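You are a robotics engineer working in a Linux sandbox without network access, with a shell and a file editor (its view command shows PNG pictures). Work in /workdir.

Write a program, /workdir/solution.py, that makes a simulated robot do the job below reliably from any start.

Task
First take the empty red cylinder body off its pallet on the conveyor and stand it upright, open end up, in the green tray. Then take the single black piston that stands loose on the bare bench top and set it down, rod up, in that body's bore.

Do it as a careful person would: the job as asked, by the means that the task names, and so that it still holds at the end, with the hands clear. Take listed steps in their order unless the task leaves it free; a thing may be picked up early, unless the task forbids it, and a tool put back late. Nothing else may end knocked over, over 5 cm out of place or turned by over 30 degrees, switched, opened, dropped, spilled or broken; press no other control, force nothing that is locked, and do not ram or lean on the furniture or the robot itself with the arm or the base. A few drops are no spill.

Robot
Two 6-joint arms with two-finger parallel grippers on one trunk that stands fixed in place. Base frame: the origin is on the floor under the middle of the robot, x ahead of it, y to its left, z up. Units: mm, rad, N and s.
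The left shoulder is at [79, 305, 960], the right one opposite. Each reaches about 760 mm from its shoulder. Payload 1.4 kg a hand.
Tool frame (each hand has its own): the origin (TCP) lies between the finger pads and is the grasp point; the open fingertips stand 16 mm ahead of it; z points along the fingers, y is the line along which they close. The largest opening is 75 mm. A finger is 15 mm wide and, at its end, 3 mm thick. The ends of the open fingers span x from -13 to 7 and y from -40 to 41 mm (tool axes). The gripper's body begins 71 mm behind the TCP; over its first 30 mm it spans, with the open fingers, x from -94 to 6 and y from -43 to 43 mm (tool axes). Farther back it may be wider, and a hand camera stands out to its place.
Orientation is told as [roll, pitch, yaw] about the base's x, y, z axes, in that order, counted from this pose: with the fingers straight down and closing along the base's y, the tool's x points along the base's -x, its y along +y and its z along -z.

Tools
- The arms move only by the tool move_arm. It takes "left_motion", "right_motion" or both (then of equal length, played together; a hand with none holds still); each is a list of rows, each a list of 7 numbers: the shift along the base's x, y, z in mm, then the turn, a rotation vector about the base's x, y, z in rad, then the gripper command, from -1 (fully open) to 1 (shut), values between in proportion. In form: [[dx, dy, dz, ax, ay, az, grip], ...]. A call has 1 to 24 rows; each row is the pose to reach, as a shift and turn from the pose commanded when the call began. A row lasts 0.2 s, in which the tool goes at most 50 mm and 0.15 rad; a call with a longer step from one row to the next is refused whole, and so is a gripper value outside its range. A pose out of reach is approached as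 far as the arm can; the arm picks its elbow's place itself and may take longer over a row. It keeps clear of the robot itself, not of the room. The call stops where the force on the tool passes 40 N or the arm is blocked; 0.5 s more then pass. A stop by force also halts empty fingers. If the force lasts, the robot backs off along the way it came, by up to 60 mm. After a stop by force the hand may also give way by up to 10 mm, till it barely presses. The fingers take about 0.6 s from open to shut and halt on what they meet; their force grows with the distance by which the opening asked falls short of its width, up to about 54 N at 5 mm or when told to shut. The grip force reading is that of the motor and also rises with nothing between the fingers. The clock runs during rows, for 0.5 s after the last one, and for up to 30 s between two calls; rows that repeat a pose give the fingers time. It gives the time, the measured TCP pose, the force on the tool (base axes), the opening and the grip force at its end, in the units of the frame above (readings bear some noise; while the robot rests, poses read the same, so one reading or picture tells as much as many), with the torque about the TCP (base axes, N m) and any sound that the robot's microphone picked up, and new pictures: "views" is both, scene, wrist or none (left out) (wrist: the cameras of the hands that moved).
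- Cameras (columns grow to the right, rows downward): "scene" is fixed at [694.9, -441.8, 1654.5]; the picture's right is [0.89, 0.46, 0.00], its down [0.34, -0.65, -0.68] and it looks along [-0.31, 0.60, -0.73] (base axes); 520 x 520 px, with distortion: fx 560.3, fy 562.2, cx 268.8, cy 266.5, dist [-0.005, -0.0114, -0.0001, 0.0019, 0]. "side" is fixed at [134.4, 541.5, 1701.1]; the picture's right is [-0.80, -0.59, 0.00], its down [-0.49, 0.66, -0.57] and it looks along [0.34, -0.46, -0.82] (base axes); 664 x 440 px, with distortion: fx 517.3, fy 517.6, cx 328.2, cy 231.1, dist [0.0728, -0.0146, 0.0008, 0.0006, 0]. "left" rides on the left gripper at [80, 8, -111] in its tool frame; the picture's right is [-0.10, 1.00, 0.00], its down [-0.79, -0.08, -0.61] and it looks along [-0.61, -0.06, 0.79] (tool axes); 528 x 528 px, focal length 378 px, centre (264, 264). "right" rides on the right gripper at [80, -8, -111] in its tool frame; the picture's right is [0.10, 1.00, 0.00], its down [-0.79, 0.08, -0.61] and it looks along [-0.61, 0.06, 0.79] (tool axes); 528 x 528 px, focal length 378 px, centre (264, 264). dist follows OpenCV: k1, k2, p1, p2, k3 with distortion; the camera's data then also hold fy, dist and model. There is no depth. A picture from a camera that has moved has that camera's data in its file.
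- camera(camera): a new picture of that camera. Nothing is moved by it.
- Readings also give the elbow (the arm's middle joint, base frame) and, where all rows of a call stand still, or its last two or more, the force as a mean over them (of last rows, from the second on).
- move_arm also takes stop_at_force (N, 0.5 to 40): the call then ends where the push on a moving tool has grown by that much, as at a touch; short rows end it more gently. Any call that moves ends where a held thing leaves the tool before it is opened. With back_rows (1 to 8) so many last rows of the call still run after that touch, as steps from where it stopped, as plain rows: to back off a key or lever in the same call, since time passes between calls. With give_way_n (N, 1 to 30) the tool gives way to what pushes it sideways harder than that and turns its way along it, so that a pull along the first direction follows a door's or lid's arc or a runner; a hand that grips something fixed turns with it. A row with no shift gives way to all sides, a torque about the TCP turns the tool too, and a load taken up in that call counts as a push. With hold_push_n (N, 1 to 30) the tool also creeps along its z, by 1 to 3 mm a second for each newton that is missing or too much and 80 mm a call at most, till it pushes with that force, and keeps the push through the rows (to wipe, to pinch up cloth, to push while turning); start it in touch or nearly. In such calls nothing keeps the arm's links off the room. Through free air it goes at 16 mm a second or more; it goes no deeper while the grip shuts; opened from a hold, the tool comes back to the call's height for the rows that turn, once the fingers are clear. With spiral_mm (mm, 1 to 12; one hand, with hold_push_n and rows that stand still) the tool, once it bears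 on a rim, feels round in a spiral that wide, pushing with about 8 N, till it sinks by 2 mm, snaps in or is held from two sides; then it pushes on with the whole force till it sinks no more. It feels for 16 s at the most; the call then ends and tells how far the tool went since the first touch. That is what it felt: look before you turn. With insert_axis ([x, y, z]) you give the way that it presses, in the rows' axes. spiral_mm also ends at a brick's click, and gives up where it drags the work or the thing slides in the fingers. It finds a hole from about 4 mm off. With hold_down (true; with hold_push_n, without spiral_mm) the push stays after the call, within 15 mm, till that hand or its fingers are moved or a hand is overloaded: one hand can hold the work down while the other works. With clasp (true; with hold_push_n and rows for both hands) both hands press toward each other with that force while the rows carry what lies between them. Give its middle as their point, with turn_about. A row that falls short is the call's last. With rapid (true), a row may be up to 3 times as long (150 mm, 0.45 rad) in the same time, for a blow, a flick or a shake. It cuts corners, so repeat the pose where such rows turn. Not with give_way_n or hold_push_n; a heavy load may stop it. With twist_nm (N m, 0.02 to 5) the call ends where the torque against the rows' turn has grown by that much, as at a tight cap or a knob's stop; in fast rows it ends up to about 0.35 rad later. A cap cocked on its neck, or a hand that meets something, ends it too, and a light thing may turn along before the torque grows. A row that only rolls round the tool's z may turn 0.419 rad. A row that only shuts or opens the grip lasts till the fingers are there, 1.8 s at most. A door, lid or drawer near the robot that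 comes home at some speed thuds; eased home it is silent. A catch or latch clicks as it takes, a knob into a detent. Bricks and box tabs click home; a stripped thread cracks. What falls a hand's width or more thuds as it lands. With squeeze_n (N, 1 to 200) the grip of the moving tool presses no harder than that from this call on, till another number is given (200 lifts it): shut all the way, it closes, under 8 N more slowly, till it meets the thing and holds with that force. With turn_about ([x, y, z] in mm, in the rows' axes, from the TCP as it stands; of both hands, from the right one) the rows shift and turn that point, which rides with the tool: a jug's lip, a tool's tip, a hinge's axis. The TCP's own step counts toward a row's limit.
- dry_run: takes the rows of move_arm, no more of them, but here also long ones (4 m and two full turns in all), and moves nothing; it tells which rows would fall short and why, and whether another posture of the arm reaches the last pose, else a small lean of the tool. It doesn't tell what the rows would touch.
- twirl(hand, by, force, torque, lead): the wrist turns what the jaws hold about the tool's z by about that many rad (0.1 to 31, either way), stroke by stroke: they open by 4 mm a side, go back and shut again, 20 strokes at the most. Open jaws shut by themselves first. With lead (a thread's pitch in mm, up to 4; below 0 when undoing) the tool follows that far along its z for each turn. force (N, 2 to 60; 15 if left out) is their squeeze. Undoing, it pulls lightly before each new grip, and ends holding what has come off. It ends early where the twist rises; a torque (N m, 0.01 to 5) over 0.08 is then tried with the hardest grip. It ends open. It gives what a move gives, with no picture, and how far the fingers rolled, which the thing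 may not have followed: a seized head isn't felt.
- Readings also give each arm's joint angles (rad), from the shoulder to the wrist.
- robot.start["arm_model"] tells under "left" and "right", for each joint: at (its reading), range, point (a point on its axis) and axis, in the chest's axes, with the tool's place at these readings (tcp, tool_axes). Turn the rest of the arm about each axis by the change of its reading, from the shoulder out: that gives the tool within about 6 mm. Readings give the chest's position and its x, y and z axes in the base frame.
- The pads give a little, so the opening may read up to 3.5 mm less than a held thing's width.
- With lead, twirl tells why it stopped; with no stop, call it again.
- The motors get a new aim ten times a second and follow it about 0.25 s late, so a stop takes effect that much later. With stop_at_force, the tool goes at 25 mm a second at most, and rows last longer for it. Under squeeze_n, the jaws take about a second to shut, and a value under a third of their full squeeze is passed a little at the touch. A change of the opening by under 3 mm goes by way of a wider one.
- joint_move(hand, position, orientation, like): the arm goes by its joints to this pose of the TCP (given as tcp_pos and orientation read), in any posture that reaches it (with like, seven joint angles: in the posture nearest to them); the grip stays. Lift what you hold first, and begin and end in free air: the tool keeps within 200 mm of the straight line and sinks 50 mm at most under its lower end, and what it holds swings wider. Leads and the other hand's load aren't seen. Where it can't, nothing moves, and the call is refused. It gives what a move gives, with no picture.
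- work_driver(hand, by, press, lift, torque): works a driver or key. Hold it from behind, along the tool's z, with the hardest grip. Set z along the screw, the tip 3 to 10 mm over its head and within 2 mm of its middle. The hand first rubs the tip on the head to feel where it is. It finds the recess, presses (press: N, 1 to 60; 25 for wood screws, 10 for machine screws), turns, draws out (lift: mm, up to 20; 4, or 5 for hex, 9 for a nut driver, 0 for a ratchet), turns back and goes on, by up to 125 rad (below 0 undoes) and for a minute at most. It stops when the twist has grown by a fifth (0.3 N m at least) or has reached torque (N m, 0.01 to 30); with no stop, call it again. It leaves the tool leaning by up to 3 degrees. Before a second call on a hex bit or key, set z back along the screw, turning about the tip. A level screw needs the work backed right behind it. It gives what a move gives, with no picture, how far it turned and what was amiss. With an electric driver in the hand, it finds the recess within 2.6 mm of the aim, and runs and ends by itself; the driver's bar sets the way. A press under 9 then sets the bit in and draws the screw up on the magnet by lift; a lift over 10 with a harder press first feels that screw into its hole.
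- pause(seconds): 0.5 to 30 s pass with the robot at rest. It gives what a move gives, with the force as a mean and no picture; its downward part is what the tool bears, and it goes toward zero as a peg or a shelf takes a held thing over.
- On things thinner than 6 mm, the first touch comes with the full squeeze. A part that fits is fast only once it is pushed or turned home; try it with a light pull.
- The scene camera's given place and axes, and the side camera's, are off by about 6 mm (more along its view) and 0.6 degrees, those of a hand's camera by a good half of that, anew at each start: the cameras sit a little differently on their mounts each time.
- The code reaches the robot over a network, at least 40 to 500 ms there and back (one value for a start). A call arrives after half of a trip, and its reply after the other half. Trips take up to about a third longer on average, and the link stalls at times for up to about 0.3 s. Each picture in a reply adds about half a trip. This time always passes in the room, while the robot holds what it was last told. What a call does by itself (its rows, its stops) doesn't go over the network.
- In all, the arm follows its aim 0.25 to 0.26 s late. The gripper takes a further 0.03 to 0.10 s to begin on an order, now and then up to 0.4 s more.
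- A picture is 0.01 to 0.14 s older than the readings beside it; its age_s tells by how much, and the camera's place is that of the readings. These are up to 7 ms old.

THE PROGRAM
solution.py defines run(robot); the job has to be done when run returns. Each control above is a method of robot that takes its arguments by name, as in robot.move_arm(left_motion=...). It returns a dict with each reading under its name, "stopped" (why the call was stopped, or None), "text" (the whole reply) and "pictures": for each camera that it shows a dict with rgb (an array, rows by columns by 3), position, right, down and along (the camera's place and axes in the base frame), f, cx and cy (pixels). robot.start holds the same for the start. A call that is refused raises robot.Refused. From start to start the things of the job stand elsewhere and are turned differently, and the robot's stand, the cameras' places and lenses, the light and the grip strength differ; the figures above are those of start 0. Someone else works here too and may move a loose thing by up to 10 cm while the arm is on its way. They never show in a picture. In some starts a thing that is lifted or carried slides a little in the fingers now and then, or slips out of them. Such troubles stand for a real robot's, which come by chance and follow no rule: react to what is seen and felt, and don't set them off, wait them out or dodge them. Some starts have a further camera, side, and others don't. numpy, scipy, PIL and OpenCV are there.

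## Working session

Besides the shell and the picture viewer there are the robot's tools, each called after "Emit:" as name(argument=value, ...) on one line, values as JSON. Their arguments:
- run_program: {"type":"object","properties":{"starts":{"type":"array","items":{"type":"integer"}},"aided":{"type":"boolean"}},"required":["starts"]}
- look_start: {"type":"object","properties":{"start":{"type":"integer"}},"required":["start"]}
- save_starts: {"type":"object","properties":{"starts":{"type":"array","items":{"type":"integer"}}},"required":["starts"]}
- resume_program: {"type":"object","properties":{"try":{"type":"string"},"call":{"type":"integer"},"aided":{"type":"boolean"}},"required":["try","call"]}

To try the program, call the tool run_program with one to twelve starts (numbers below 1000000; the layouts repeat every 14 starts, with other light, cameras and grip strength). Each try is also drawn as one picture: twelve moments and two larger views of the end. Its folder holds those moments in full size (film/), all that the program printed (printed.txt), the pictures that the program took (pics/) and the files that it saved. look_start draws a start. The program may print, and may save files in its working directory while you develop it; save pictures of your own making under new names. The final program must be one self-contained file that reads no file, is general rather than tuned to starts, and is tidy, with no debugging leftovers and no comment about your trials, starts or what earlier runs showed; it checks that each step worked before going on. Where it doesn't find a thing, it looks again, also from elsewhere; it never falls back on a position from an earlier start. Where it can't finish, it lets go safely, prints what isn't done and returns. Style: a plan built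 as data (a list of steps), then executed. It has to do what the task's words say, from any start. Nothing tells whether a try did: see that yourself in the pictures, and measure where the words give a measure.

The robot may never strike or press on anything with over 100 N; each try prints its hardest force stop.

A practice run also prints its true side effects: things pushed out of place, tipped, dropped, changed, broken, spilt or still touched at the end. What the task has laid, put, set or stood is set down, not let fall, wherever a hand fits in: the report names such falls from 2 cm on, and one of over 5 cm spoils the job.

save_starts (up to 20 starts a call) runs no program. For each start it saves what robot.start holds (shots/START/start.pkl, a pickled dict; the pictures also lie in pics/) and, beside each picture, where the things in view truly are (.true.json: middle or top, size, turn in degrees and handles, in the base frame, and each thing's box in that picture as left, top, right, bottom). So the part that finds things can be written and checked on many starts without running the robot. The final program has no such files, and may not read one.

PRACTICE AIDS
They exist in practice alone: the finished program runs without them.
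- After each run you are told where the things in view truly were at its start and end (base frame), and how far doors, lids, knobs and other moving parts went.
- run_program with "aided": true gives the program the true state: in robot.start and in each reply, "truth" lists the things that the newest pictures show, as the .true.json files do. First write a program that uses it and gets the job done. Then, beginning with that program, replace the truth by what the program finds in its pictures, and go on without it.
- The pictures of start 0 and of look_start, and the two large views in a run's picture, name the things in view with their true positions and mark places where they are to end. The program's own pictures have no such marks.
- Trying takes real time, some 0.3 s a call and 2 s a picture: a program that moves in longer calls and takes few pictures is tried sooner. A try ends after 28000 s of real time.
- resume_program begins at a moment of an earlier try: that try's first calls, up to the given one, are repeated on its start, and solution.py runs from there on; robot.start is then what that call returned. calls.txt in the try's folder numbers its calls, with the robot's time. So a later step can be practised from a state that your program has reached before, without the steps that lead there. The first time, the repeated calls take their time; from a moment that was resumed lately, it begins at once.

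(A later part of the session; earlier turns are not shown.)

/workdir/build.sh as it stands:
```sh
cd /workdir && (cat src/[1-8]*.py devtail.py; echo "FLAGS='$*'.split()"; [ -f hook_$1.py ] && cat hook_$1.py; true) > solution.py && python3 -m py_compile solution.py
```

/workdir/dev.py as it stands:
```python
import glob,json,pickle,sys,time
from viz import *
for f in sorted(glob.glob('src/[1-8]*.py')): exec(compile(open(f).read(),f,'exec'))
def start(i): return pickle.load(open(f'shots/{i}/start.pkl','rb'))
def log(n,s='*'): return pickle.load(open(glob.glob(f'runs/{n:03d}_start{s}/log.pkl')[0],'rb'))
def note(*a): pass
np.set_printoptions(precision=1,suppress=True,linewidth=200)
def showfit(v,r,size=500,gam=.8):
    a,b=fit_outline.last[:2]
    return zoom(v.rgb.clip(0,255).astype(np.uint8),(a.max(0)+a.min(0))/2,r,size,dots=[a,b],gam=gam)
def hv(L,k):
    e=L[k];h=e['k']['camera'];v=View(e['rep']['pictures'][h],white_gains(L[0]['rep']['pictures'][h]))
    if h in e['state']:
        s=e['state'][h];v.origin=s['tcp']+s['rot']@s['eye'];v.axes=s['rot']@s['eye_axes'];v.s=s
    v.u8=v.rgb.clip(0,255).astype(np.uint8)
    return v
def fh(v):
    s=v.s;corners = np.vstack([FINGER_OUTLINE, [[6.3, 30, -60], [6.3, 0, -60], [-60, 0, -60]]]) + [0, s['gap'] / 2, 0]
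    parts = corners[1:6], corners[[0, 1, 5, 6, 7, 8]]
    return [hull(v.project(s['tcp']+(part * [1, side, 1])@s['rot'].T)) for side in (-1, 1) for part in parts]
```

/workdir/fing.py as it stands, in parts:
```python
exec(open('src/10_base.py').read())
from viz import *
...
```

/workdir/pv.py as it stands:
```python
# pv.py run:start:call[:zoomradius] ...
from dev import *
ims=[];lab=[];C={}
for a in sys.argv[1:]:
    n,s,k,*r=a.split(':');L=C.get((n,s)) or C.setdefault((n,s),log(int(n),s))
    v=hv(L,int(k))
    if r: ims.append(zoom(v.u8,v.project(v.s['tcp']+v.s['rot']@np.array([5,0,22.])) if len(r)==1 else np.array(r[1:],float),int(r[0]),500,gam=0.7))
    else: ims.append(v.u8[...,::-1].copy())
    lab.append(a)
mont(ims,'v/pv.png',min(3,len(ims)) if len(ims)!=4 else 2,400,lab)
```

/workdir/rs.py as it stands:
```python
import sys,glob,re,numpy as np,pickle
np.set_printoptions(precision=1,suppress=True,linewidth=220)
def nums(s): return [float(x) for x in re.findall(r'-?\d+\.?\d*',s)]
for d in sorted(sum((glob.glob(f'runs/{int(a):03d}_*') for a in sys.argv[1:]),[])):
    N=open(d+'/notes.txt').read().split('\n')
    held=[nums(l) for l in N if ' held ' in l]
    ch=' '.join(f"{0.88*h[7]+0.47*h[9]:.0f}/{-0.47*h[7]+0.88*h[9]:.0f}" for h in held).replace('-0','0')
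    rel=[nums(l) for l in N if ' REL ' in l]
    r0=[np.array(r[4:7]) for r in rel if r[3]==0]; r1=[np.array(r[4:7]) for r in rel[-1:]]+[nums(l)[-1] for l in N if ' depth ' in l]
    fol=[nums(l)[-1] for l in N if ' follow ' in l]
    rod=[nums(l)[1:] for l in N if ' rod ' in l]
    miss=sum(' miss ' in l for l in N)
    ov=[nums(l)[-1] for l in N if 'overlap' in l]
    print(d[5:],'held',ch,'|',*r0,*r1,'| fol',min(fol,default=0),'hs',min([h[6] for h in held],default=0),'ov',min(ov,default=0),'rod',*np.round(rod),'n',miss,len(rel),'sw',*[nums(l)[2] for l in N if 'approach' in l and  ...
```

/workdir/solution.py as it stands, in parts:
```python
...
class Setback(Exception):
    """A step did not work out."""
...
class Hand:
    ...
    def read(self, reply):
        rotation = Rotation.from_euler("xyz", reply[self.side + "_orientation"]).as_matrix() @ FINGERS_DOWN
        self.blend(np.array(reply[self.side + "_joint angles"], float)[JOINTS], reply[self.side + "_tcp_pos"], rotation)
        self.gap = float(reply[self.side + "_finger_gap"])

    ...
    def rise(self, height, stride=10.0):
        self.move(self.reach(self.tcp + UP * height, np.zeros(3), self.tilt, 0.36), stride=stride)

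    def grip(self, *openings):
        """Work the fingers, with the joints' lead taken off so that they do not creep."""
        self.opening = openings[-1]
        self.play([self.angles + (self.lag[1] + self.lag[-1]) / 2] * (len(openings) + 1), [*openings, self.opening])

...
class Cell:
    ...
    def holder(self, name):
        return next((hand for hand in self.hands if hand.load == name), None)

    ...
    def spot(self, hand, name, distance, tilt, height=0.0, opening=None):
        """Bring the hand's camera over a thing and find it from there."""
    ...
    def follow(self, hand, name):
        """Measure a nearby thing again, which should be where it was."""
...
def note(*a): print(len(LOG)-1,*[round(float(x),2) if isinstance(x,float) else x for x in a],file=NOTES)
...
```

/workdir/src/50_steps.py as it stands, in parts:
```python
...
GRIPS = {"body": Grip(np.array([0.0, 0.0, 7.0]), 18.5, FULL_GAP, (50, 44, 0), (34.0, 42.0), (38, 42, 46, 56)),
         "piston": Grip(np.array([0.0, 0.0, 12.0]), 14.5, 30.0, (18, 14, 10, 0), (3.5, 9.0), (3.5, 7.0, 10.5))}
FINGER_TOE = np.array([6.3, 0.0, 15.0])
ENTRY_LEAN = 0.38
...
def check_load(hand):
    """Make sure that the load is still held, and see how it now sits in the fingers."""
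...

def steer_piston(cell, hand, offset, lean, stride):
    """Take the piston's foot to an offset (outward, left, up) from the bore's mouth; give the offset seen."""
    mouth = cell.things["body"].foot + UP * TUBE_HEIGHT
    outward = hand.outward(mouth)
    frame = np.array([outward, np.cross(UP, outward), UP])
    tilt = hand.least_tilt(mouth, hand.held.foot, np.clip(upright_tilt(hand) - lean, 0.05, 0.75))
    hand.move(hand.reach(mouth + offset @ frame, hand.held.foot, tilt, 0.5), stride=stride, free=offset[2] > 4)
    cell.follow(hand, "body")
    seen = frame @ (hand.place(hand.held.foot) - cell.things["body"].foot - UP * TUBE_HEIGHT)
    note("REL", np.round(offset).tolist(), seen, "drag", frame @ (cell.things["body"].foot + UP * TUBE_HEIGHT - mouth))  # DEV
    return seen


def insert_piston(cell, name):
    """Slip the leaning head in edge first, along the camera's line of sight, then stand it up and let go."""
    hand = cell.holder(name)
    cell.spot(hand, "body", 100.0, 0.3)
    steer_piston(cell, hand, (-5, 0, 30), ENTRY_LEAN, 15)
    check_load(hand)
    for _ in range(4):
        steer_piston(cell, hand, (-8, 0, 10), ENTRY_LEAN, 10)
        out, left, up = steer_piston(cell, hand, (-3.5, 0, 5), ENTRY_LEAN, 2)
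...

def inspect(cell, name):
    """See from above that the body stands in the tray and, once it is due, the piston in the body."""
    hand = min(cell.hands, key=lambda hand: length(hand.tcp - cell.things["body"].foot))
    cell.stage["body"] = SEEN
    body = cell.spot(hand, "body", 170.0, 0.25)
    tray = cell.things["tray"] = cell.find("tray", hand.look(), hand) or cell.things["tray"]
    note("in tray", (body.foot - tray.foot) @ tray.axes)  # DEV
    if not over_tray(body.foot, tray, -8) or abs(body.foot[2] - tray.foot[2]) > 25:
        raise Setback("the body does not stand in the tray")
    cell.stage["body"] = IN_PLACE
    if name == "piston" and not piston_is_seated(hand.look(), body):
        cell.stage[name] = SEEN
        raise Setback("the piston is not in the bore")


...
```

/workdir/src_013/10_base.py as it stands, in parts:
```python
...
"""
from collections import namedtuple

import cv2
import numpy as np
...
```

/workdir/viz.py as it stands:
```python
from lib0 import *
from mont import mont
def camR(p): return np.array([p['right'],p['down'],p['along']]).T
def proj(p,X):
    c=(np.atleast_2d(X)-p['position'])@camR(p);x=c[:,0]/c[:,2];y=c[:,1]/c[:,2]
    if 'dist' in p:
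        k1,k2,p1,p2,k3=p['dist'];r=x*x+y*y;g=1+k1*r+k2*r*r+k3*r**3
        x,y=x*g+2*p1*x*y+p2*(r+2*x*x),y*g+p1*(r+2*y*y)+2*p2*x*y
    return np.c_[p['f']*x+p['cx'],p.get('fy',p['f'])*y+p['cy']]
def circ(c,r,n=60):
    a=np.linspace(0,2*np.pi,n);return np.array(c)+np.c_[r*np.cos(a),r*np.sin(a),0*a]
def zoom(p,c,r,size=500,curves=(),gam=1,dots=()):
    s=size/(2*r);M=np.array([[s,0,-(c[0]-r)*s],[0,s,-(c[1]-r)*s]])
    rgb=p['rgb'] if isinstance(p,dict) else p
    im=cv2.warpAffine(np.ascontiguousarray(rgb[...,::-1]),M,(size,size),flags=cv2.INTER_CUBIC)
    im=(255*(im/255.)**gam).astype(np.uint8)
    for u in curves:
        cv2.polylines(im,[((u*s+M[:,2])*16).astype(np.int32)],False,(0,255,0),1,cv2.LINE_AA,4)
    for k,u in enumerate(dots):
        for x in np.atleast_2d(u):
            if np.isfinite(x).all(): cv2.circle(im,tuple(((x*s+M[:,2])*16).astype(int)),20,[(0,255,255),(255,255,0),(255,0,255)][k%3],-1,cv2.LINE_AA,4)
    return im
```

```bash
cd /workdir && python3 - <<'E'
p='src/50_steps.py';s=open(p).read()
s=s.replace("12.0]), 14.5, 30.0","12.0]), 15.5, 30.0")
i=s.index("def insert_piston");j=s.index("def inspect")
s=s[:i]+'''def release_piston(cell, hand):
    """Open the fingers and draw them off, making sure that the body stays behind."""
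    for _ in range(3):
        body = cell.things["body"]
        hand.grip(*GRIPS["piston"].opening)
        hand.load = None
        hand.rise(9, stride=4)
        if cell.follow(hand, "body").foot[2] < body.foot[2] + 4:
            hand.rise(25)
            return
        hand.rise(-7, stride=4)
        hand.grip(0)
        hand.rise(4, stride=2)
        cell.follow(hand, "body")
    raise Setback("the fingers did not come free of the body")


def insert_piston(cell, name):
    """Slip the leaning head in edge first, along the camera's line of sight, then stand it up and let go."""
    hand = cell.holder(name)
    steer = partial(steer_piston, cell, hand)
    cell.spot(hand, "body", 100.0, 0.3)
    steer((-5, 0, 30), stride=15)
    check_load(hand)
    for _ in range(4):
        steer((-8, 0, 10), stride=10)
        out, left, up = steer((-3.5, 0, 5))
        if abs(left) < 1.3 and abs(out + up - 1.5) < 2.5:
            break
    steer((1, 0, 0))
    if steer((2.5, 0, -6))[2] > -5 and steer((1, 0, -9))[2] > -3:
        raise Setback("the piston caught on the rim")
    # The fingertips stay above the bore, where they would wedge as they open.
    depth = max((FINGER_TOE - hand.held.foot) @ hand.held.axes[:, 2] - 1.5, 6.5)
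    if steer((0, 0, -depth), lean=0.05, stride=12)[2] > -4.5 and steer((0, 0, -depth), lean=0.05)[2] > -3.5:
        raise Setback("the piston did not enter the bore")
    note("depth", float(depth))  # DEV
    release_piston(cell, hand)


'''+s[j:]
s=s.replace("def steer_piston(cell, hand, offset, lean, stride):","def steer_piston(cell, hand, offset, lean=ENTRY_LEAN, stride=2):")
open(p,'w').write(s)
p='src/10_base.py';s=open(p).read()
s=s.replace("from collections import namedtuple\n","from collections import namedtuple\nfrom functools import partial\n")
open(p,'w').write(s)
E
cat > final.sh <<'E'
cd /workdir && cat src/[1-8]*.py | grep -v '# DEV$' | sed 's/picture, gains=None/picture, gains/' > solution.py && python3 -m py_compile solution.py
E
sh final.sh; python3 -m pyflakes solution.py 2>&1 | head; awk 'length>120{print FILENAME":"FNR": "length}' src/*.py | wc -l; awk 'length>120 && !/# DEV$/{print FILENAME":"FNR": "$0}' src/*.py; sh build.sh
```

```text
python3.13: No module named pyflakes
17
src/20_shapes.py:115:         top = body.far_arc(BODY_RADIUS, BODY_HEIGHT, 30) if above > 0 else body.near_arc(RIM_RADIUS, BODY_HEIGHT, 30)[::-1]
src/20_shapes.py:117:         curves += [Curve(flank, not_red) for flank in body.flanks(BODY_RADIUS, 2 if foot_shows else 8, BODY_HEIGHT - 2, 12)]
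src/20_shapes.py:122:                        Curve(tube, bright, outside([mouth], tube) < 0, max(1.3, view.focal[0] / length(foot - view.origin)))]
src/20_shapes.py:144:     rings = [np.column_stack([np.sign(way) * (TRAY_HALF - TRAY_CORNER - inset) + TRAY_CORNER * way, np.full(24, height)])
src/20_shapes.py:175:     return Thing(x[:3], leaning(x[4:], np.eye(3)) @ turn(UP * x[3]), min(len(pixels) / area, 1.0) / (1 + fit.cost / 100))
src/20_shapes.py:207:                       np.append(foot, [0, 0]), [30, 30, rise, lean, lean], np.maximum(reach / np.array([1, 2, 4, 8, 16]), 2))
src/20_shapes.py:219:         shares.append(np.clip(np.log(np.minimum(outer, beyond) / (inner + 3) + 1e-3) / 0.6, 0, 1)[curve.seen & view.shows(curve.pixels)])
src/20_shapes.py:229:     ring = view.project(place + np.stack([radius * np.cos(angle), radius * np.sin(angle), 0 * angle], -1).reshape(-1, 3))
src/30_hand.py:127:                                      for edge in edges], np.zeros(6), [3, 3, 3, 0.006, 0.006, 0.006], [30, 25, 15, 8, 4, 2])
src/30_hand.py:227:         via = [self.reach(np.append(tcp[:2], height), np.zeros(3), tilt, 0.4) for tcp, tilt in ends if tcp[2] < height - 15]
src/40_cell.py:30:         return min(self.hands, key=lambda hand: (hand.load is not None, max(self.span(hand, place) for place in places)))
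src/50_steps.py:63:         faults = [np.sum(over_tray(part, tray, 10) & (part[:, 2] < min(foot[2], tray.foot[2]) + 28)) for part in (points, camera)]
```

Emit:
run_program(starts=[1000,1001,1002,1003,1004,1005,1006,1007,1008,1009,1010,1011])

```text
start 1000: the program ran to its end; ended at 116 s after 68 calls; force stops 0; side effects: none; picture: runs/018_start1000/film.png
truly, at the start (base frame, mm): wide-bore cylinder body middle [681.0, 218.0, 972.0], turned 10.0 degrees; good tray top [442.0, -86.0, 793.0], turned 13.0 degrees; wide piston middle [405.0, -185.0, 801.0], turned 47.0 degrees; pallet body bore top [681.0, 218.0, 962.0], turned -90.0 degrees; parts tray middle [442.0, -86.0, 802.0], turned 13.0 degrees; fallen cylinder cap middle [716.0, -212.0, 795.0], turned -70.0 degrees; workpiece pallet middle [734.0, 250.0, 947.0], turned -90.0 degrees; cap feed button middle [590.0, -645.0, 840.0], slid to -0.0 (shut 0.0, open 4.0); belt switch middle [653.0, -645.0, 849.0], turned to 0.0 degrees (shut -50.0, open 50.0); spring feed button middle [590.0, -697.0, 840.0], slid to -0.0 (shut 0.0, open 4.0)
truly, at the end (base frame, mm): wide-bore cylinder body middle [443.0, -86.0, 806.0], turned -30.0 degrees; good tray top [442.0, -86.0, 793.0], turned 13.0 degrees; wide piston middle [444.0, -86.0, 808.0], turned 66.0 degrees; pallet body bore top [443.0, -86.0, 797.0], turned -130.0 degrees; parts tray middle [442.0, -86.0, 802.0], turned 13.0 degrees; cap feed button middle [590.0, -645.0, 840.0], slid to -0.0 (shut 0.0, open 4.0); workpiece pallet middle [734.0, 250.0, 947.0], turned -90.0 degrees
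truly, parts that move: cap feed button slides from 0 (shut) to 4 (open) mm: -0 at the start, -0 to -0 on the way, -0 at the end; belt switch turns from -50 (shut) to 50 (open) degrees: 0 at the start, 0 to 0 on the way, 0 at the end; spring feed button slides from 0 (shut) to 4 (open) mm: -0 at the start, -0 to -0 on the way, -0 at the end; right clamp knob turns from 0 (shut) to 90 (open) degrees: 0 at the start, 0 to 0 on the way, 0 at the end
Could not take the piston: the piston is no longer where it was.
Done.

start 1001: the program ran to its end; ended at 88 s after 72 calls; force stops 0; side effects: none; picture: runs/018_start1001/film.png
truly, at the start (base frame, mm): wide-bore cylinder body middle [539.0, 282.0, 972.0], turned 55.0 degrees; good tray top [503.0, -105.0, 793.0], turned -65.0 degrees; wide piston middle [674.0, -202.0, 801.0], turned 103.0 degrees; pallet body bore top [539.0, 282.0, 962.0], turned -45.0 degrees; parts tray middle [503.0, -105.0, 802.0], turned -65.0 degrees; workpiece pallet middle [555.0, 343.0, 947.0], turned -45.0 degrees; workpiece pallet middle [677.0, 465.0, 947.0], turned -45.0 degrees
truly, at the end (base frame, mm): wide-bore cylinder body middle [502.0, -102.0, 806.0], turned 16.0 degrees; good tray top [503.0, -105.0, 793.0], turned -65.0 degrees; wide piston middle [501.0, -101.0, 808.0], turned 122.0 degrees; pallet body bore top [502.0, -102.0, 797.0], turned -84.0 degrees; workpiece pallet middle [555.0, 343.0, 947.0], turned -45.0 degrees; workpiece pallet middle [677.0, 465.0, 947.0], turned -45.0 degrees; parts tray middle [503.0, -105.0, 802.0], turned -65.0 degrees
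truly, parts that move: left clamp knob turns from 0 (shut) to 90 (open) degrees: 0 at the start, 0 to 0 on the way, 0 at the end
Done.

start 1002: the program ran to its end; ended at 100 s after 62 calls; force stops 0; side effects: none; picture: runs/018_start1002/film.png
truly, at the start (base frame, mm): wide-bore cylinder body middle [731.0, 68.0, 972.0], turned 10.0 degrees; good tray top [394.0, -185.0, 793.0], turned 37.0 degrees; wide piston middle [540.0, -216.0, 801.0], turned -49.0 degrees; pallet body bore top [731.0, 68.0, 962.0], turned -90.0 degrees; parts tray middle [394.0, -185.0, 802.0], turned 37.0 degrees; fallen cylinder cap middle [766.0, -362.0, 795.0], turned -70.0 degrees; workpiece pallet middle [784.0, 100.0, 947.0], turned -90.0 degrees
truly, at the end (base frame, mm): wide-bore cylinder body middle [391.0, -190.0, 806.0], turned -27.0 degrees; good tray top [394.0, -185.0, 793.0], turned 37.0 degrees; wide piston middle [391.0, -191.0, 808.0], turned -28.0 degrees; pallet body bore top [391.0, -190.0, 797.0], turned -127.0 degrees; parts tray middle [394.0, -185.0, 802.0], turned 37.0 degrees
truly, parts that move: station cabinet left door turns from 0 (shut) to 88 (open) degrees: 0 at the start, 0 to 0 on the way, 0 at the end
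Done.

start 1003: the program ran to its end; ended at 103 s after 75 calls; force stops 0; side effects: none; picture: runs/018_start1003/film.png
truly, at the start (base frame, mm): wide-bore cylinder body middle [539.0, 282.0, 972.0], turned 55.0 degrees; good tray top [493.0, -111.0, 793.0], turned 152.0 degrees; wide piston middle [634.0, -57.0, 801.0], turned -18.0 degrees; pallet body bore top [539.0, 282.0, 962.0], turned -45.0 degrees; parts tray middle [493.0, -111.0, 802.0], turned 152.0 degrees; workpiece pallet middle [555.0, 343.0, 947.0], turned -45.0 degrees; workpiece pallet middle [677.0, 465.0, 947.0], turned -45.0 degrees
truly, at the end (base frame, mm): wide-bore cylinder body middle [487.0, -117.0, 806.0], turned 13.0 degrees; good tray top [493.0, -111.0, 793.0], turned 152.0 degrees; wide piston middle [487.0, -116.0, 808.0], turned -20.0 degrees; pallet body bore top [487.0, -117.0, 797.0], turned -87.0 degrees; workpiece pallet middle [555.0, 343.0, 947.0], turned -45.0 degrees; workpiece pallet middle [677.0, 465.0, 947.0], turned -45.0 degrees; parts tray middle [493.0, -111.0, 802.0], turned 152.0 degrees
truly, parts that move: spring shuttle slides from 0 (shut) to 69 (open) mm: 0 at the start, 0 to 0 on the way, 0 at the end
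Could not take the piston: the piston is no longer where it was.
Done.

start 1004: the program ran to its end; ended at 114 s after 69 calls; force stops 0; side effects: none; picture: runs/018_start1004/film.png
truly, at the start (base frame, mm): wide-bore cylinder body middle [681.0, 168.0, 972.0], turned 10.0 degrees; good tray top [444.0, -69.0, 793.0], turned 96.0 degrees; wide piston middle [479.0, -162.0, 801.0], turned 99.0 degrees; pallet body bore top [681.0, 168.0, 962.0], turned -90.0 degrees; parts tray middle [444.0, -69.0, 802.0], turned 96.0 degrees; workpiece pallet middle [734.0, 200.0, 947.0], turned -90.0 degrees
truly, at the end (base frame, mm): wide-bore cylinder body middle [447.0, -74.0, 806.0], turned -22.0 degrees; good tray top [444.0, -69.0, 793.0], turned 96.0 degrees; wide piston middle [447.0, -73.0, 808.0], turned 114.0 degrees; pallet body bore top [447.0, -74.0, 797.0], turned -122.0 degrees; parts tray middle [444.0, -69.0, 802.0], turned 96.0 degrees
truly, parts that move: right clamp knob turns from 0 (shut) to 90 (open) degrees: 0 at the start, 0 to 0 on the way, 0 at the end
Done.

start 1005: the program ran to its end; ended at 123 s after 68 calls; force stops 0; side effects: none; picture: runs/018_start1005/film.png
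truly, at the start (base frame, mm): wide-bore cylinder body middle [681.0, 168.0, 972.0], turned 10.0 degrees; good tray top [359.0, -8.0, 793.0], turned -60.0 degrees; wide piston middle [468.0, -294.0, 801.0], turned 169.0 degrees; pallet body bore top [681.0, 168.0, 962.0], turned -90.0 degrees; parts tray middle [359.0, -8.0, 802.0], turned -60.0 degrees; fallen cylinder cap middle [716.0, -262.0, 795.0], turned -70.0 degrees; workpiece pallet middle [734.0, 200.0, 947.0], turned -90.0 degrees
truly, at the end (base frame, mm): wide-bore cylinder body middle [359.0, -10.0, 806.0], turned -24.0 degrees; good tray top [359.0, -8.0, 793.0], turned -61.0 degrees; wide piston middle [358.0, -10.0, 808.0], turned -148.0 degrees; pallet body bore top [359.0, -10.0, 797.0], turned -124.0 degrees; parts tray middle [359.0, -8.0, 802.0], turned -61.0 degrees
truly, parts that move: left clamp knob turns from 0 (shut) to 90 (open) degrees: 0 at the start, 0 to 0 on the way, 0 at the end; right clamp knob turns from 0 (shut) to 90 (open) degrees: 0 at the start, 0 to 0 on the way, 0 at the end; spring shuttle slides from 0 (shut) to 69 (open) mm: 0 at the start, 0 to 0 on the way, 0 at the end
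Done.

start 1006: the program ran to its end; ended at 122 s after 71 calls; force stops 0; side effects: none; picture: runs/018_start1006/film.png
truly, at the start (base frame, mm): wide-bore cylinder body middle [681.0, 68.0, 972.0], turned 10.0 degrees; good tray top [456.0, -101.0, 793.0], turned 129.0 degrees; wide piston middle [380.0, -215.0, 801.0], turned -168.0 degrees; pallet body bore top [681.0, 68.0, 962.0], turned -90.0 degrees; parts tray middle [456.0, -101.0, 802.0], turned 129.0 degrees; fallen cylinder cap middle [716.0, -362.0, 795.0], turned -70.0 degrees; workpiece pallet middle [734.0, 100.0, 947.0], turned -90.0 degrees
truly, at the end (base frame, mm): wide-bore cylinder body middle [462.0, -100.0, 806.0], turned -15.0 degrees; good tray top [457.0, -102.0, 793.0], turned 129.0 degrees; wide piston middle [462.0, -100.0, 808.0], turned -165.0 degrees; pallet body bore top [462.0, -100.0, 797.0], turned -115.0 degrees; parts tray middle [457.0, -102.0, 802.0], turned 129.0 degrees
Could not take the piston: the piston is no longer where it was.
Done.

start 1007: the program ran to its end; ended at 97 s after 64 calls; force stops 0; side effects: none; picture: runs/018_start1007/film.png
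truly, at the start (base frame, mm): wide-bore cylinder body middle [681.0, 118.0, 972.0], turned 10.0 degrees; good tray top [358.0, -130.0, 793.0], turned 57.0 degrees; wide piston middle [382.0, -238.0, 801.0], turned -6.0 degrees; pallet body bore top [681.0, 118.0, 962.0], turned -90.0 degrees; parts tray middle [358.0, -130.0, 802.0], turned 57.0 degrees; fallen cylinder cap middle [716.0, -312.0, 795.0], turned -70.0 degrees
truly, at the end (base frame, mm): wide-bore cylinder body middle [358.0, -133.0, 806.0], turned -28.0 degrees; good tray top [359.0, -131.0, 793.0], turned 57.0 degrees; wide piston middle [357.0, -133.0, 808.0], turned 14.0 degrees; pallet body bore top [358.0, -133.0, 797.0], turned -128.0 degrees; parts tray middle [359.0, -131.0, 802.0], turned 57.0 degrees
truly, parts that move: left clamp knob turns from 0 (shut) to 90 (open) degrees: 0 at the start, 0 to 0 on the way, 0 at the end; right clamp knob turns from 0 (shut) to 90 (open) degrees: 0 at the start, 0 to 0 on the way, 0 at the end
Done.

start 1008: the program ran to its end; ended at 99 s after 66 calls; force stops 0; side effects: none; picture: runs/018_start1008/film.png
truly, at the start (base frame, mm): wide-bore cylinder body middle [539.0, 282.0, 972.0], turned 55.0 degrees; good tray top [521.0, -29.0, 793.0], turned -17.0 degrees; wide piston middle [668.0, -56.0, 801.0], turned -121.0 degrees; pallet body bore top [539.0, 282.0, 962.0], turned -45.0 degrees; workpiece pallet middle [555.0, 343.0, 947.0], turned -45.0 degrees; parts tray middle [521.0, -29.0, 802.0], turned -17.0 degrees; workpiece pallet middle [677.0, 465.0, 947.0], turned -45.0 degrees
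truly, at the end (base frame, mm): wide-bore cylinder body middle [518.0, -26.0, 806.0], turned 24.0 degrees; good tray top [521.0, -29.0, 793.0], turned -17.0 degrees; wide piston middle [518.0, -26.0, 808.0], turned -129.0 degrees; pallet body bore top [518.0, -26.0, 797.0], turned -76.0 degrees; workpiece pallet middle [555.0, 343.0, 947.0], turned -45.0 degrees; workpiece pallet middle [677.0, 465.0, 947.0], turned -45.0 degrees
truly, parts that move: spring shuttle slides from 0 (shut) to 69 (open) mm: 0 at the start, 0 to 0 on the way, 0 at the end; station cabinet left door turns from 0 (shut) to 88 (open) degrees: 0 at the start, 0 to 0 on the way, 0 at the end
Done.

start 1009: the program ran to its end; ended at 90 s after 68 calls; force stops 0; side effects: none; picture: runs/018_start1009/film.png
truly, at the start (base frame, mm): wide-bore cylinder body middle [681.0, 68.0, 972.0], turned 10.0 degrees; good tray top [362.0, -166.0, 793.0], turned -106.0 degrees; wide piston middle [440.0, -295.0, 801.0], turned 5.0 degrees; pallet body bore top [681.0, 68.0, 962.0], turned -90.0 degrees; parts tray middle [362.0, -166.0, 802.0], turned -106.0 degrees; workpiece pallet middle [734.0, 100.0, 947.0], turned -90.0 degrees
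truly, at the end (base frame, mm): wide-bore cylinder body middle [373.0, -169.0, 806.0], turned -26.0 degrees; good tray top [362.0, -166.0, 793.0], turned -106.0 degrees; wide piston middle [373.0, -169.0, 808.0], turned 28.0 degrees; pallet body bore top [373.0, -169.0, 797.0], turned -126.0 degrees; parts tray middle [362.0, -166.0, 802.0], turned -106.0 degrees
Done.

start 1010: the program ran to its end; ended at 131 s after 83 calls; force stops 0; side effects: none; picture: runs/018_start1010/film.png
truly, at the start (base frame, mm): wide-bore cylinder body middle [681.0, 118.0, 972.0], turned 10.0 degrees; good tray top [417.0, -106.0, 793.0], turned 19.0 degrees; wide piston middle [469.0, -215.0, 801.0], turned 33.0 degrees; pallet body bore top [681.0, 118.0, 962.0], turned -90.0 degrees; parts tray middle [417.0, -106.0, 802.0], turned 19.0 degrees; fallen cylinder cap middle [716.0, -312.0, 795.0], turned -70.0 degrees
truly, at the end (base frame, mm): wide-bore cylinder body middle [426.0, -104.0, 806.0], turned -22.0 degrees; good tray top [419.0, -104.0, 793.0], turned 21.0 degrees; wide piston middle [426.0, -104.0, 808.0], turned 39.0 degrees; pallet body bore top [426.0, -104.0, 797.0], turned -122.0 degrees; parts tray middle [419.0, -104.0, 802.0], turned 21.0 degrees
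truly, parts that move: right clamp knob turns from 0 (shut) to 90 (open) degrees: 0 at the start, 0 to 0 on the way, 0 at the end
Could not take the piston: the piston is no longer where it was.
Done.

start 1011: the program ran to its end; ended at 99 s after 61 calls; force stops 0; side effects: none; picture: runs/018_start1011/film.png
truly, at the start (base frame, mm): wide-bore cylinder body middle [681.0, 118.0, 972.0], turned 10.0 degrees; good tray top [388.0, -154.0, 793.0], turned 78.0 degrees; wide piston middle [530.0, -181.0, 801.0], turned 95.0 degrees; pallet body bore top [681.0, 118.0, 962.0], turned -90.0 degrees; parts tray middle [388.0, -154.0, 802.0], turned 78.0 degrees; fallen cylinder cap middle [716.0, -312.0, 795.0], turned -70.0 degrees
truly, at the end (base frame, mm): wide-bore cylinder body middle [392.0, -161.0, 806.0], turned -29.0 degrees; good tray top [388.0, -155.0, 793.0], turned 78.0 degrees; wide piston middle [392.0, -161.0, 808.0], turned 98.0 degrees; pallet body bore top [392.0, -161.0, 797.0], turned -129.0 degrees; parts tray middle [388.0, -155.0, 802.0], turned 78.0 degrees
truly, parts that move: left clamp knob turns from 0 (shut) to 90 (open) degrees: 0 at the start, 0 to 0 on the way, 0 at the end; right clamp knob turns from 0 (shut) to 90 (open) degrees: 0 at the start, 0 to 0 on the way, 0 at the end; spring shuttle slides from 0 (shut) to 69 (open) mm: 0 at the start, 0 to 0 on the way, 0 at the end
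Done.
```

```bash
cd /workdir && python3 rs.py 18 | cut -d'|' -f2-; grep -E "REL|miss|approach|SETB|find piston" runs/018_start1010/notes.txt | sed 's/array//g' | cut -c1-100 | tail -n +5
```

```text
 [ 0.7 -0.4 -0.4] [  0.4   0.3 -11.7] 7.75 | fol 0.06 hs 0.76 ov 0.93 rod [ 3. 33. 85.] n 6 6 sw
 [-0.8 -0.4  0. ] [-0.3  0.4 -7.1] 7.5 | fol 0.78 hs 0.78 ov 0.94 rod [  4.  52. 117.] n 10 7 sw
 [ 0.  -0.5 -0.1] [ 0.2  0.  -5.3] 7.09 | fol 0.84 hs 0.91 ov 0.9 rod [ 2. 39. 88.] n 6 6 sw
 [ 3.  -1.1  0.5] [ 2.9  0.3 -4.7] 6.5 | fol 0.19 hs 0.11 ov 0.91 rod [ 4. 46. 80.] n 8 7 sw 0.3
 [-1.7 -0.1 -0.4] [ 0.9  0.1 -7.1] 8.38 | fol 0.82 hs 0.71 ov 0.8 rod [ 3. 35. 70.] n 6 10 sw
 [1.9 0.5 0.1] [ 0.7  0.5 -5.1] 6.5 | fol 0.8 hs 0.64 ov 0.9 rod [ 2. 39. 76.] n 6 9 sw
 [ 1.5  0.1 -0. ] [ 1.4  0.3 -9. ] 7.55 | fol 0.12 hs 0.75 ov 0.85 rod [ 3. 36. 77.] n 6 7 sw
 [0.8 0.1 0.3] [ 0.7  0.2 -9.5] 6.5 | fol 0.85 hs 0.87 ov 0.92 rod [ 2. 45. 85.] n 7 6 sw
 [ 2.9 -1.1  0.1] [ 2.3  0.7 -7. ] 7.54 | fol 0.86 hs 0.61 ov 0.92 rod [  4.  51. 105.] n 8 6 sw 0.3
 [ 0.8 -0.5  0.5] [ 0.   0.2 -8.1] 8.31 | fol 0.86 hs 0.85 ov 0.8 rod [ 2. 38. 86.] n 6 9 sw
 [ 1.3 -0.3  0.6] [ 0.  -0.  -6.1] 7.5 | fol 0.07 hs 0.87 ov 0.87 rod [ 4. 50. 94.] n 6 13 sw
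 [-0.1 -0.6  0.5] [ 0.5  0.2 -5.3] 6.5 | fol 0.88 hs 0.74 ov 0.87 rod [ 4. 38. 78.] n 6 6 sw
29 find piston [(([ 459.9, -228. ,  797.9]), 1.0), (([ 657.4, -888.4,  798.4]), 0.73)]
29 find piston [(([ 481.5, -213.8,  798.1]), 1.0), (([ 159.6, -480.6,  798. ]), 0.85)]
32 find piston [(([ 473. , -210.2,  787.9]), 1.0), (([ 421. , -105.8,  819.3]), 0.56)]
32 approach [0.0, 0.0, 0.53]
34 SETBACK the piston is no longer where it was
37 find piston [(([ 378.5, -193.2,  792. ]), 0.98), (([ 828.2, -167.5,  805.7]), 0.48)]
39 find piston [(([ 379. , -194.3,  788.6]), 1.0), (([ 754.9, -294.9,  782.9]), 0.59)]
39 approach [0.0, 0.0, 0.53]
41 miss [-21.1  -6.   29. ]
43 miss [-6.9 -1.3 12. ]
45 miss [-1.2 -0.7 -0.4]
52 REL [-5, 0, 30] [-3.3 -0.7 27.5] drag [-1.9  0.1  2.2]
54 REL [-8, 0, 10] [-9.3 -0.8  8.7] drag [ 0.3 -0.2 -0.6]
56 REL [-4.0, 0.0, 5.0] [1.4 0.5 4.2] drag [-0.5  0.2  1.4]
58 REL [-8, 0, 10] [-15.4   0.5   8.2] drag [ 0.3 -0.3 -0.4]
60 REL [-4.0, 0.0, 5.0] [1.8 1.4 6. ] drag [-0.5 -1.6  0.2]
62 REL [-8, 0, 10] [-10.6   0.1   8.7] drag [ 0.3 -0.6  0.1]
64 REL [-4.0, 0.0, 5.0] [-0.4 -0.1  5.5] drag [-0.3  0.4 -0.4]
66 REL [-8, 0, 10] [-9.2 -0.6 10. ] drag [ 0.9 -0.1 -0.3]
68 REL [-4.0, 0.0, 5.0] [-3.5 -0.6  3.8] drag [-1.1  0.9  0.4]
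70 REL [1, 0, 0] [ 1.3 -0.3  0.6] drag [2.5 0.3 0.4]
72 REL [2.0, 0.0, -6.0] [ 1.   0.2 -4.3] drag [ 2.6  0.1 -0.1]
74 REL [1, 0, -9] [ 0.8  0.2 -7.4] drag [ 0.4 -0.2  0. ]
76 REL [0.0, 0.0, -8.0] [ 0.  -0.  -6.1] drag [ 0.9 -0.8  0.1]
```

```bash
cd /workdir && grep -E "held|miss|approach|follow piston|find piston" runs/018_start1003/notes.txt | sed 's/array//g' | cut -c1-100 | tail -n 16; k=$(grep held runs/018_start1003/notes.txt | tail -2 | head -1 | cut -d' ' -f1); python3 pv.py 18:1003:$((k-3)) 18:1003:$k 18:1003:$k:90
```

```text
39 find piston [(([ 675.8, -105.9,  778.3]), 1.0), (([ 978.6, -209.3,  809.1]), 0.63)]
39 approach [0.3, 0.3, 0.78]
41 follow piston [0.6 5.8 2.5] 0.92
41 miss [-15.  -15.6  24.7]
43 follow piston [ 2.5  4.8 -1.1] 0.93
43 miss [ -9.8 -10.1  13. ]
45 follow piston [-0.5 -0.9  1.6] 0.96
45 miss [2.3 1.3 0.4]
47 follow piston [ 0.9 -2.6  0.7] 1.0
47 miss [ 0.1  0.8 -3.3]
49 follow piston [ 1.9  0.1 -1.1] 0.96
49 miss [-0.6 -0.4 -0.5]
52 held [17.8 -0.9 12.5] [-44.2  -2. ] 0.32 change [  3.9  -0.9 -10.6]
52 held [ 9.6  0.4 25.4] [-45.1  -1.4] 0.49 change [-4.3  0.4  2.2]
56 held [13.2 -0.  22.8] [-43.    0.8] 0.11 change [-0.6 -0.  -0.3]
56 held [ 8.1  0.5 20.9] [-43.8  -0.8] 0.91 change [-5.8  0.5 -2.3]Traceback (most recent call last):
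  File "/workdir/pv.py", line 6, in <module>
    v=hv(L,int(k))
  File "/workdir/dev.py", line 12, in hv
    e=L[k];h=e['k']['camera'];v=View(e['rep']['pictures'][h],white_gains(L[0]['rep']['pictures'][h]))
             ~~~~~~^^^^^^^^^^
KeyError: 'camera'
```

View /workdir/v/pv.png

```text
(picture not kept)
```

```bash
cd /workdir && awk '$1>=48 && $1<=52' runs/018_start1003/notes.txt | cut -c1-150; python3 pv.py 18:1003:49:90 18:1003:52:90 18:1003:56:90; python3 - <<'E'
from dev import *
L=log(18,1003)
for k in (48,50,51):
    r=L[k]['rep'];print(k,r['right_tcp_pos'],r['right_orientation'])
E
```

```text
48 right move [ 673.  -104.1  806.3] tilt 45 err [ 0.8 -0.3 -1.5] [-3. -1. 14. -8.  3.  7.] [-1.  1. -1.  1.  1.  1.] gap 30.2
49 follow piston [ 1.9  0.1 -1.1] 0.96
49 right level [-0.1 -0.4] skew [ 1.  -1.8 -3.1] foot [681.7 -99.1 781.2] 0.96
49 miss [-0.6 -0.4 -0.5]
51 right move [ 676.4 -102.9  822.4] tilt 45 err [-0.3 -0.3 -2.7] [ -3. -12. -19.  14.  -3.   1.] [-1. -1. -1.  1. -1.  1.] gap 6.5
52 held [17.8 -0.9 12.5] [-44.2  -2. ] 0.32 change [  3.9  -0.9 -10.6]
52 held [ 9.6  0.4 25.4] [-45.1  -1.4] 0.49 change [-4.3  0.4  2.2]
52 STEP set the piston into the bore
48 [674.7, -105.2, 803.1] [0.065, -0.744, 0.541]
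50 [677.3, -103.7, 805.6] [0.061, -0.754, 0.544]
51 [677.0, -103.9, 818.0] [0.075, -0.753, 0.527]
```

View /workdir/v/pv.png

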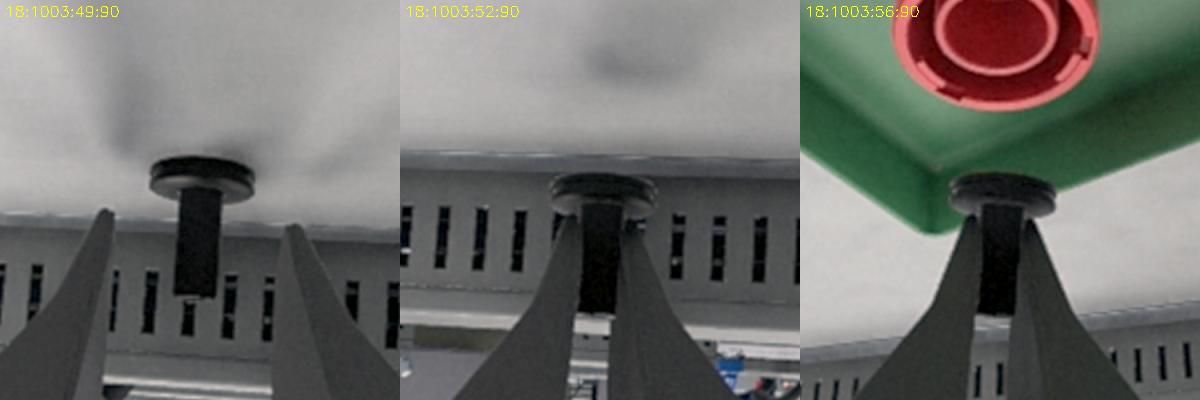

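```bash
cd /workdir && grep -h " mount " runs/01[0-8]*/notes.txt | awk '{print $NF}' | sort -n | head -6 | tr '\n' ' '; echo; grep -h " mount " runs/01[0-8]*/notes.txt | wc -l; python3 - <<'E'
import glob,re,numpy as np
def nums(s): return [float(x) for x in re.findall(r'-?\d+\.?\d*',s)]
S={'body':[],'tray':[]};T=[]
for d in glob.glob('runs/01[0-478]_*'):
    N=open(d+'/notes.txt').read().split('\n')
    for a,b in zip(N,N[1:]):
        for n in S:
            if f' find {n}' in a and ' level ' in b: S[n].append((nums(b)[-1],d[5:],a.split()[0]))
        if ' in tray' in a: T.append(nums(a)[1:])
for n in S: print(n,len(S[n]),sorted(S[n])[:5])
T=np.array(T);print(T.min(0),T.max(0))
E
grep -c "find body" runs/01[3478]*/notes.txt | awk -F: '$2>6'
```

```text
0.83 0.84 0.85 0.85 0.86 0.86 
156
body 259 [(0.75, '018_start1003', '54'), (0.8, '012_start100', '82'), (0.89, '011_start10', '46'), (0.89, '011_start11', '44'), (0.89, '013_start201', '65')]
tray 65 [(0.67, '010_start1', '17'), (0.68, '014_start308', '14'), (0.7, '014_start303', '14'), (0.71, '017_start42', '23'), (0.72, '012_start106', '15')]
[-14.5 -13.5  -1.7] [16.8  8.7  1.5]
runs/017_start21/notes.txt:8
```

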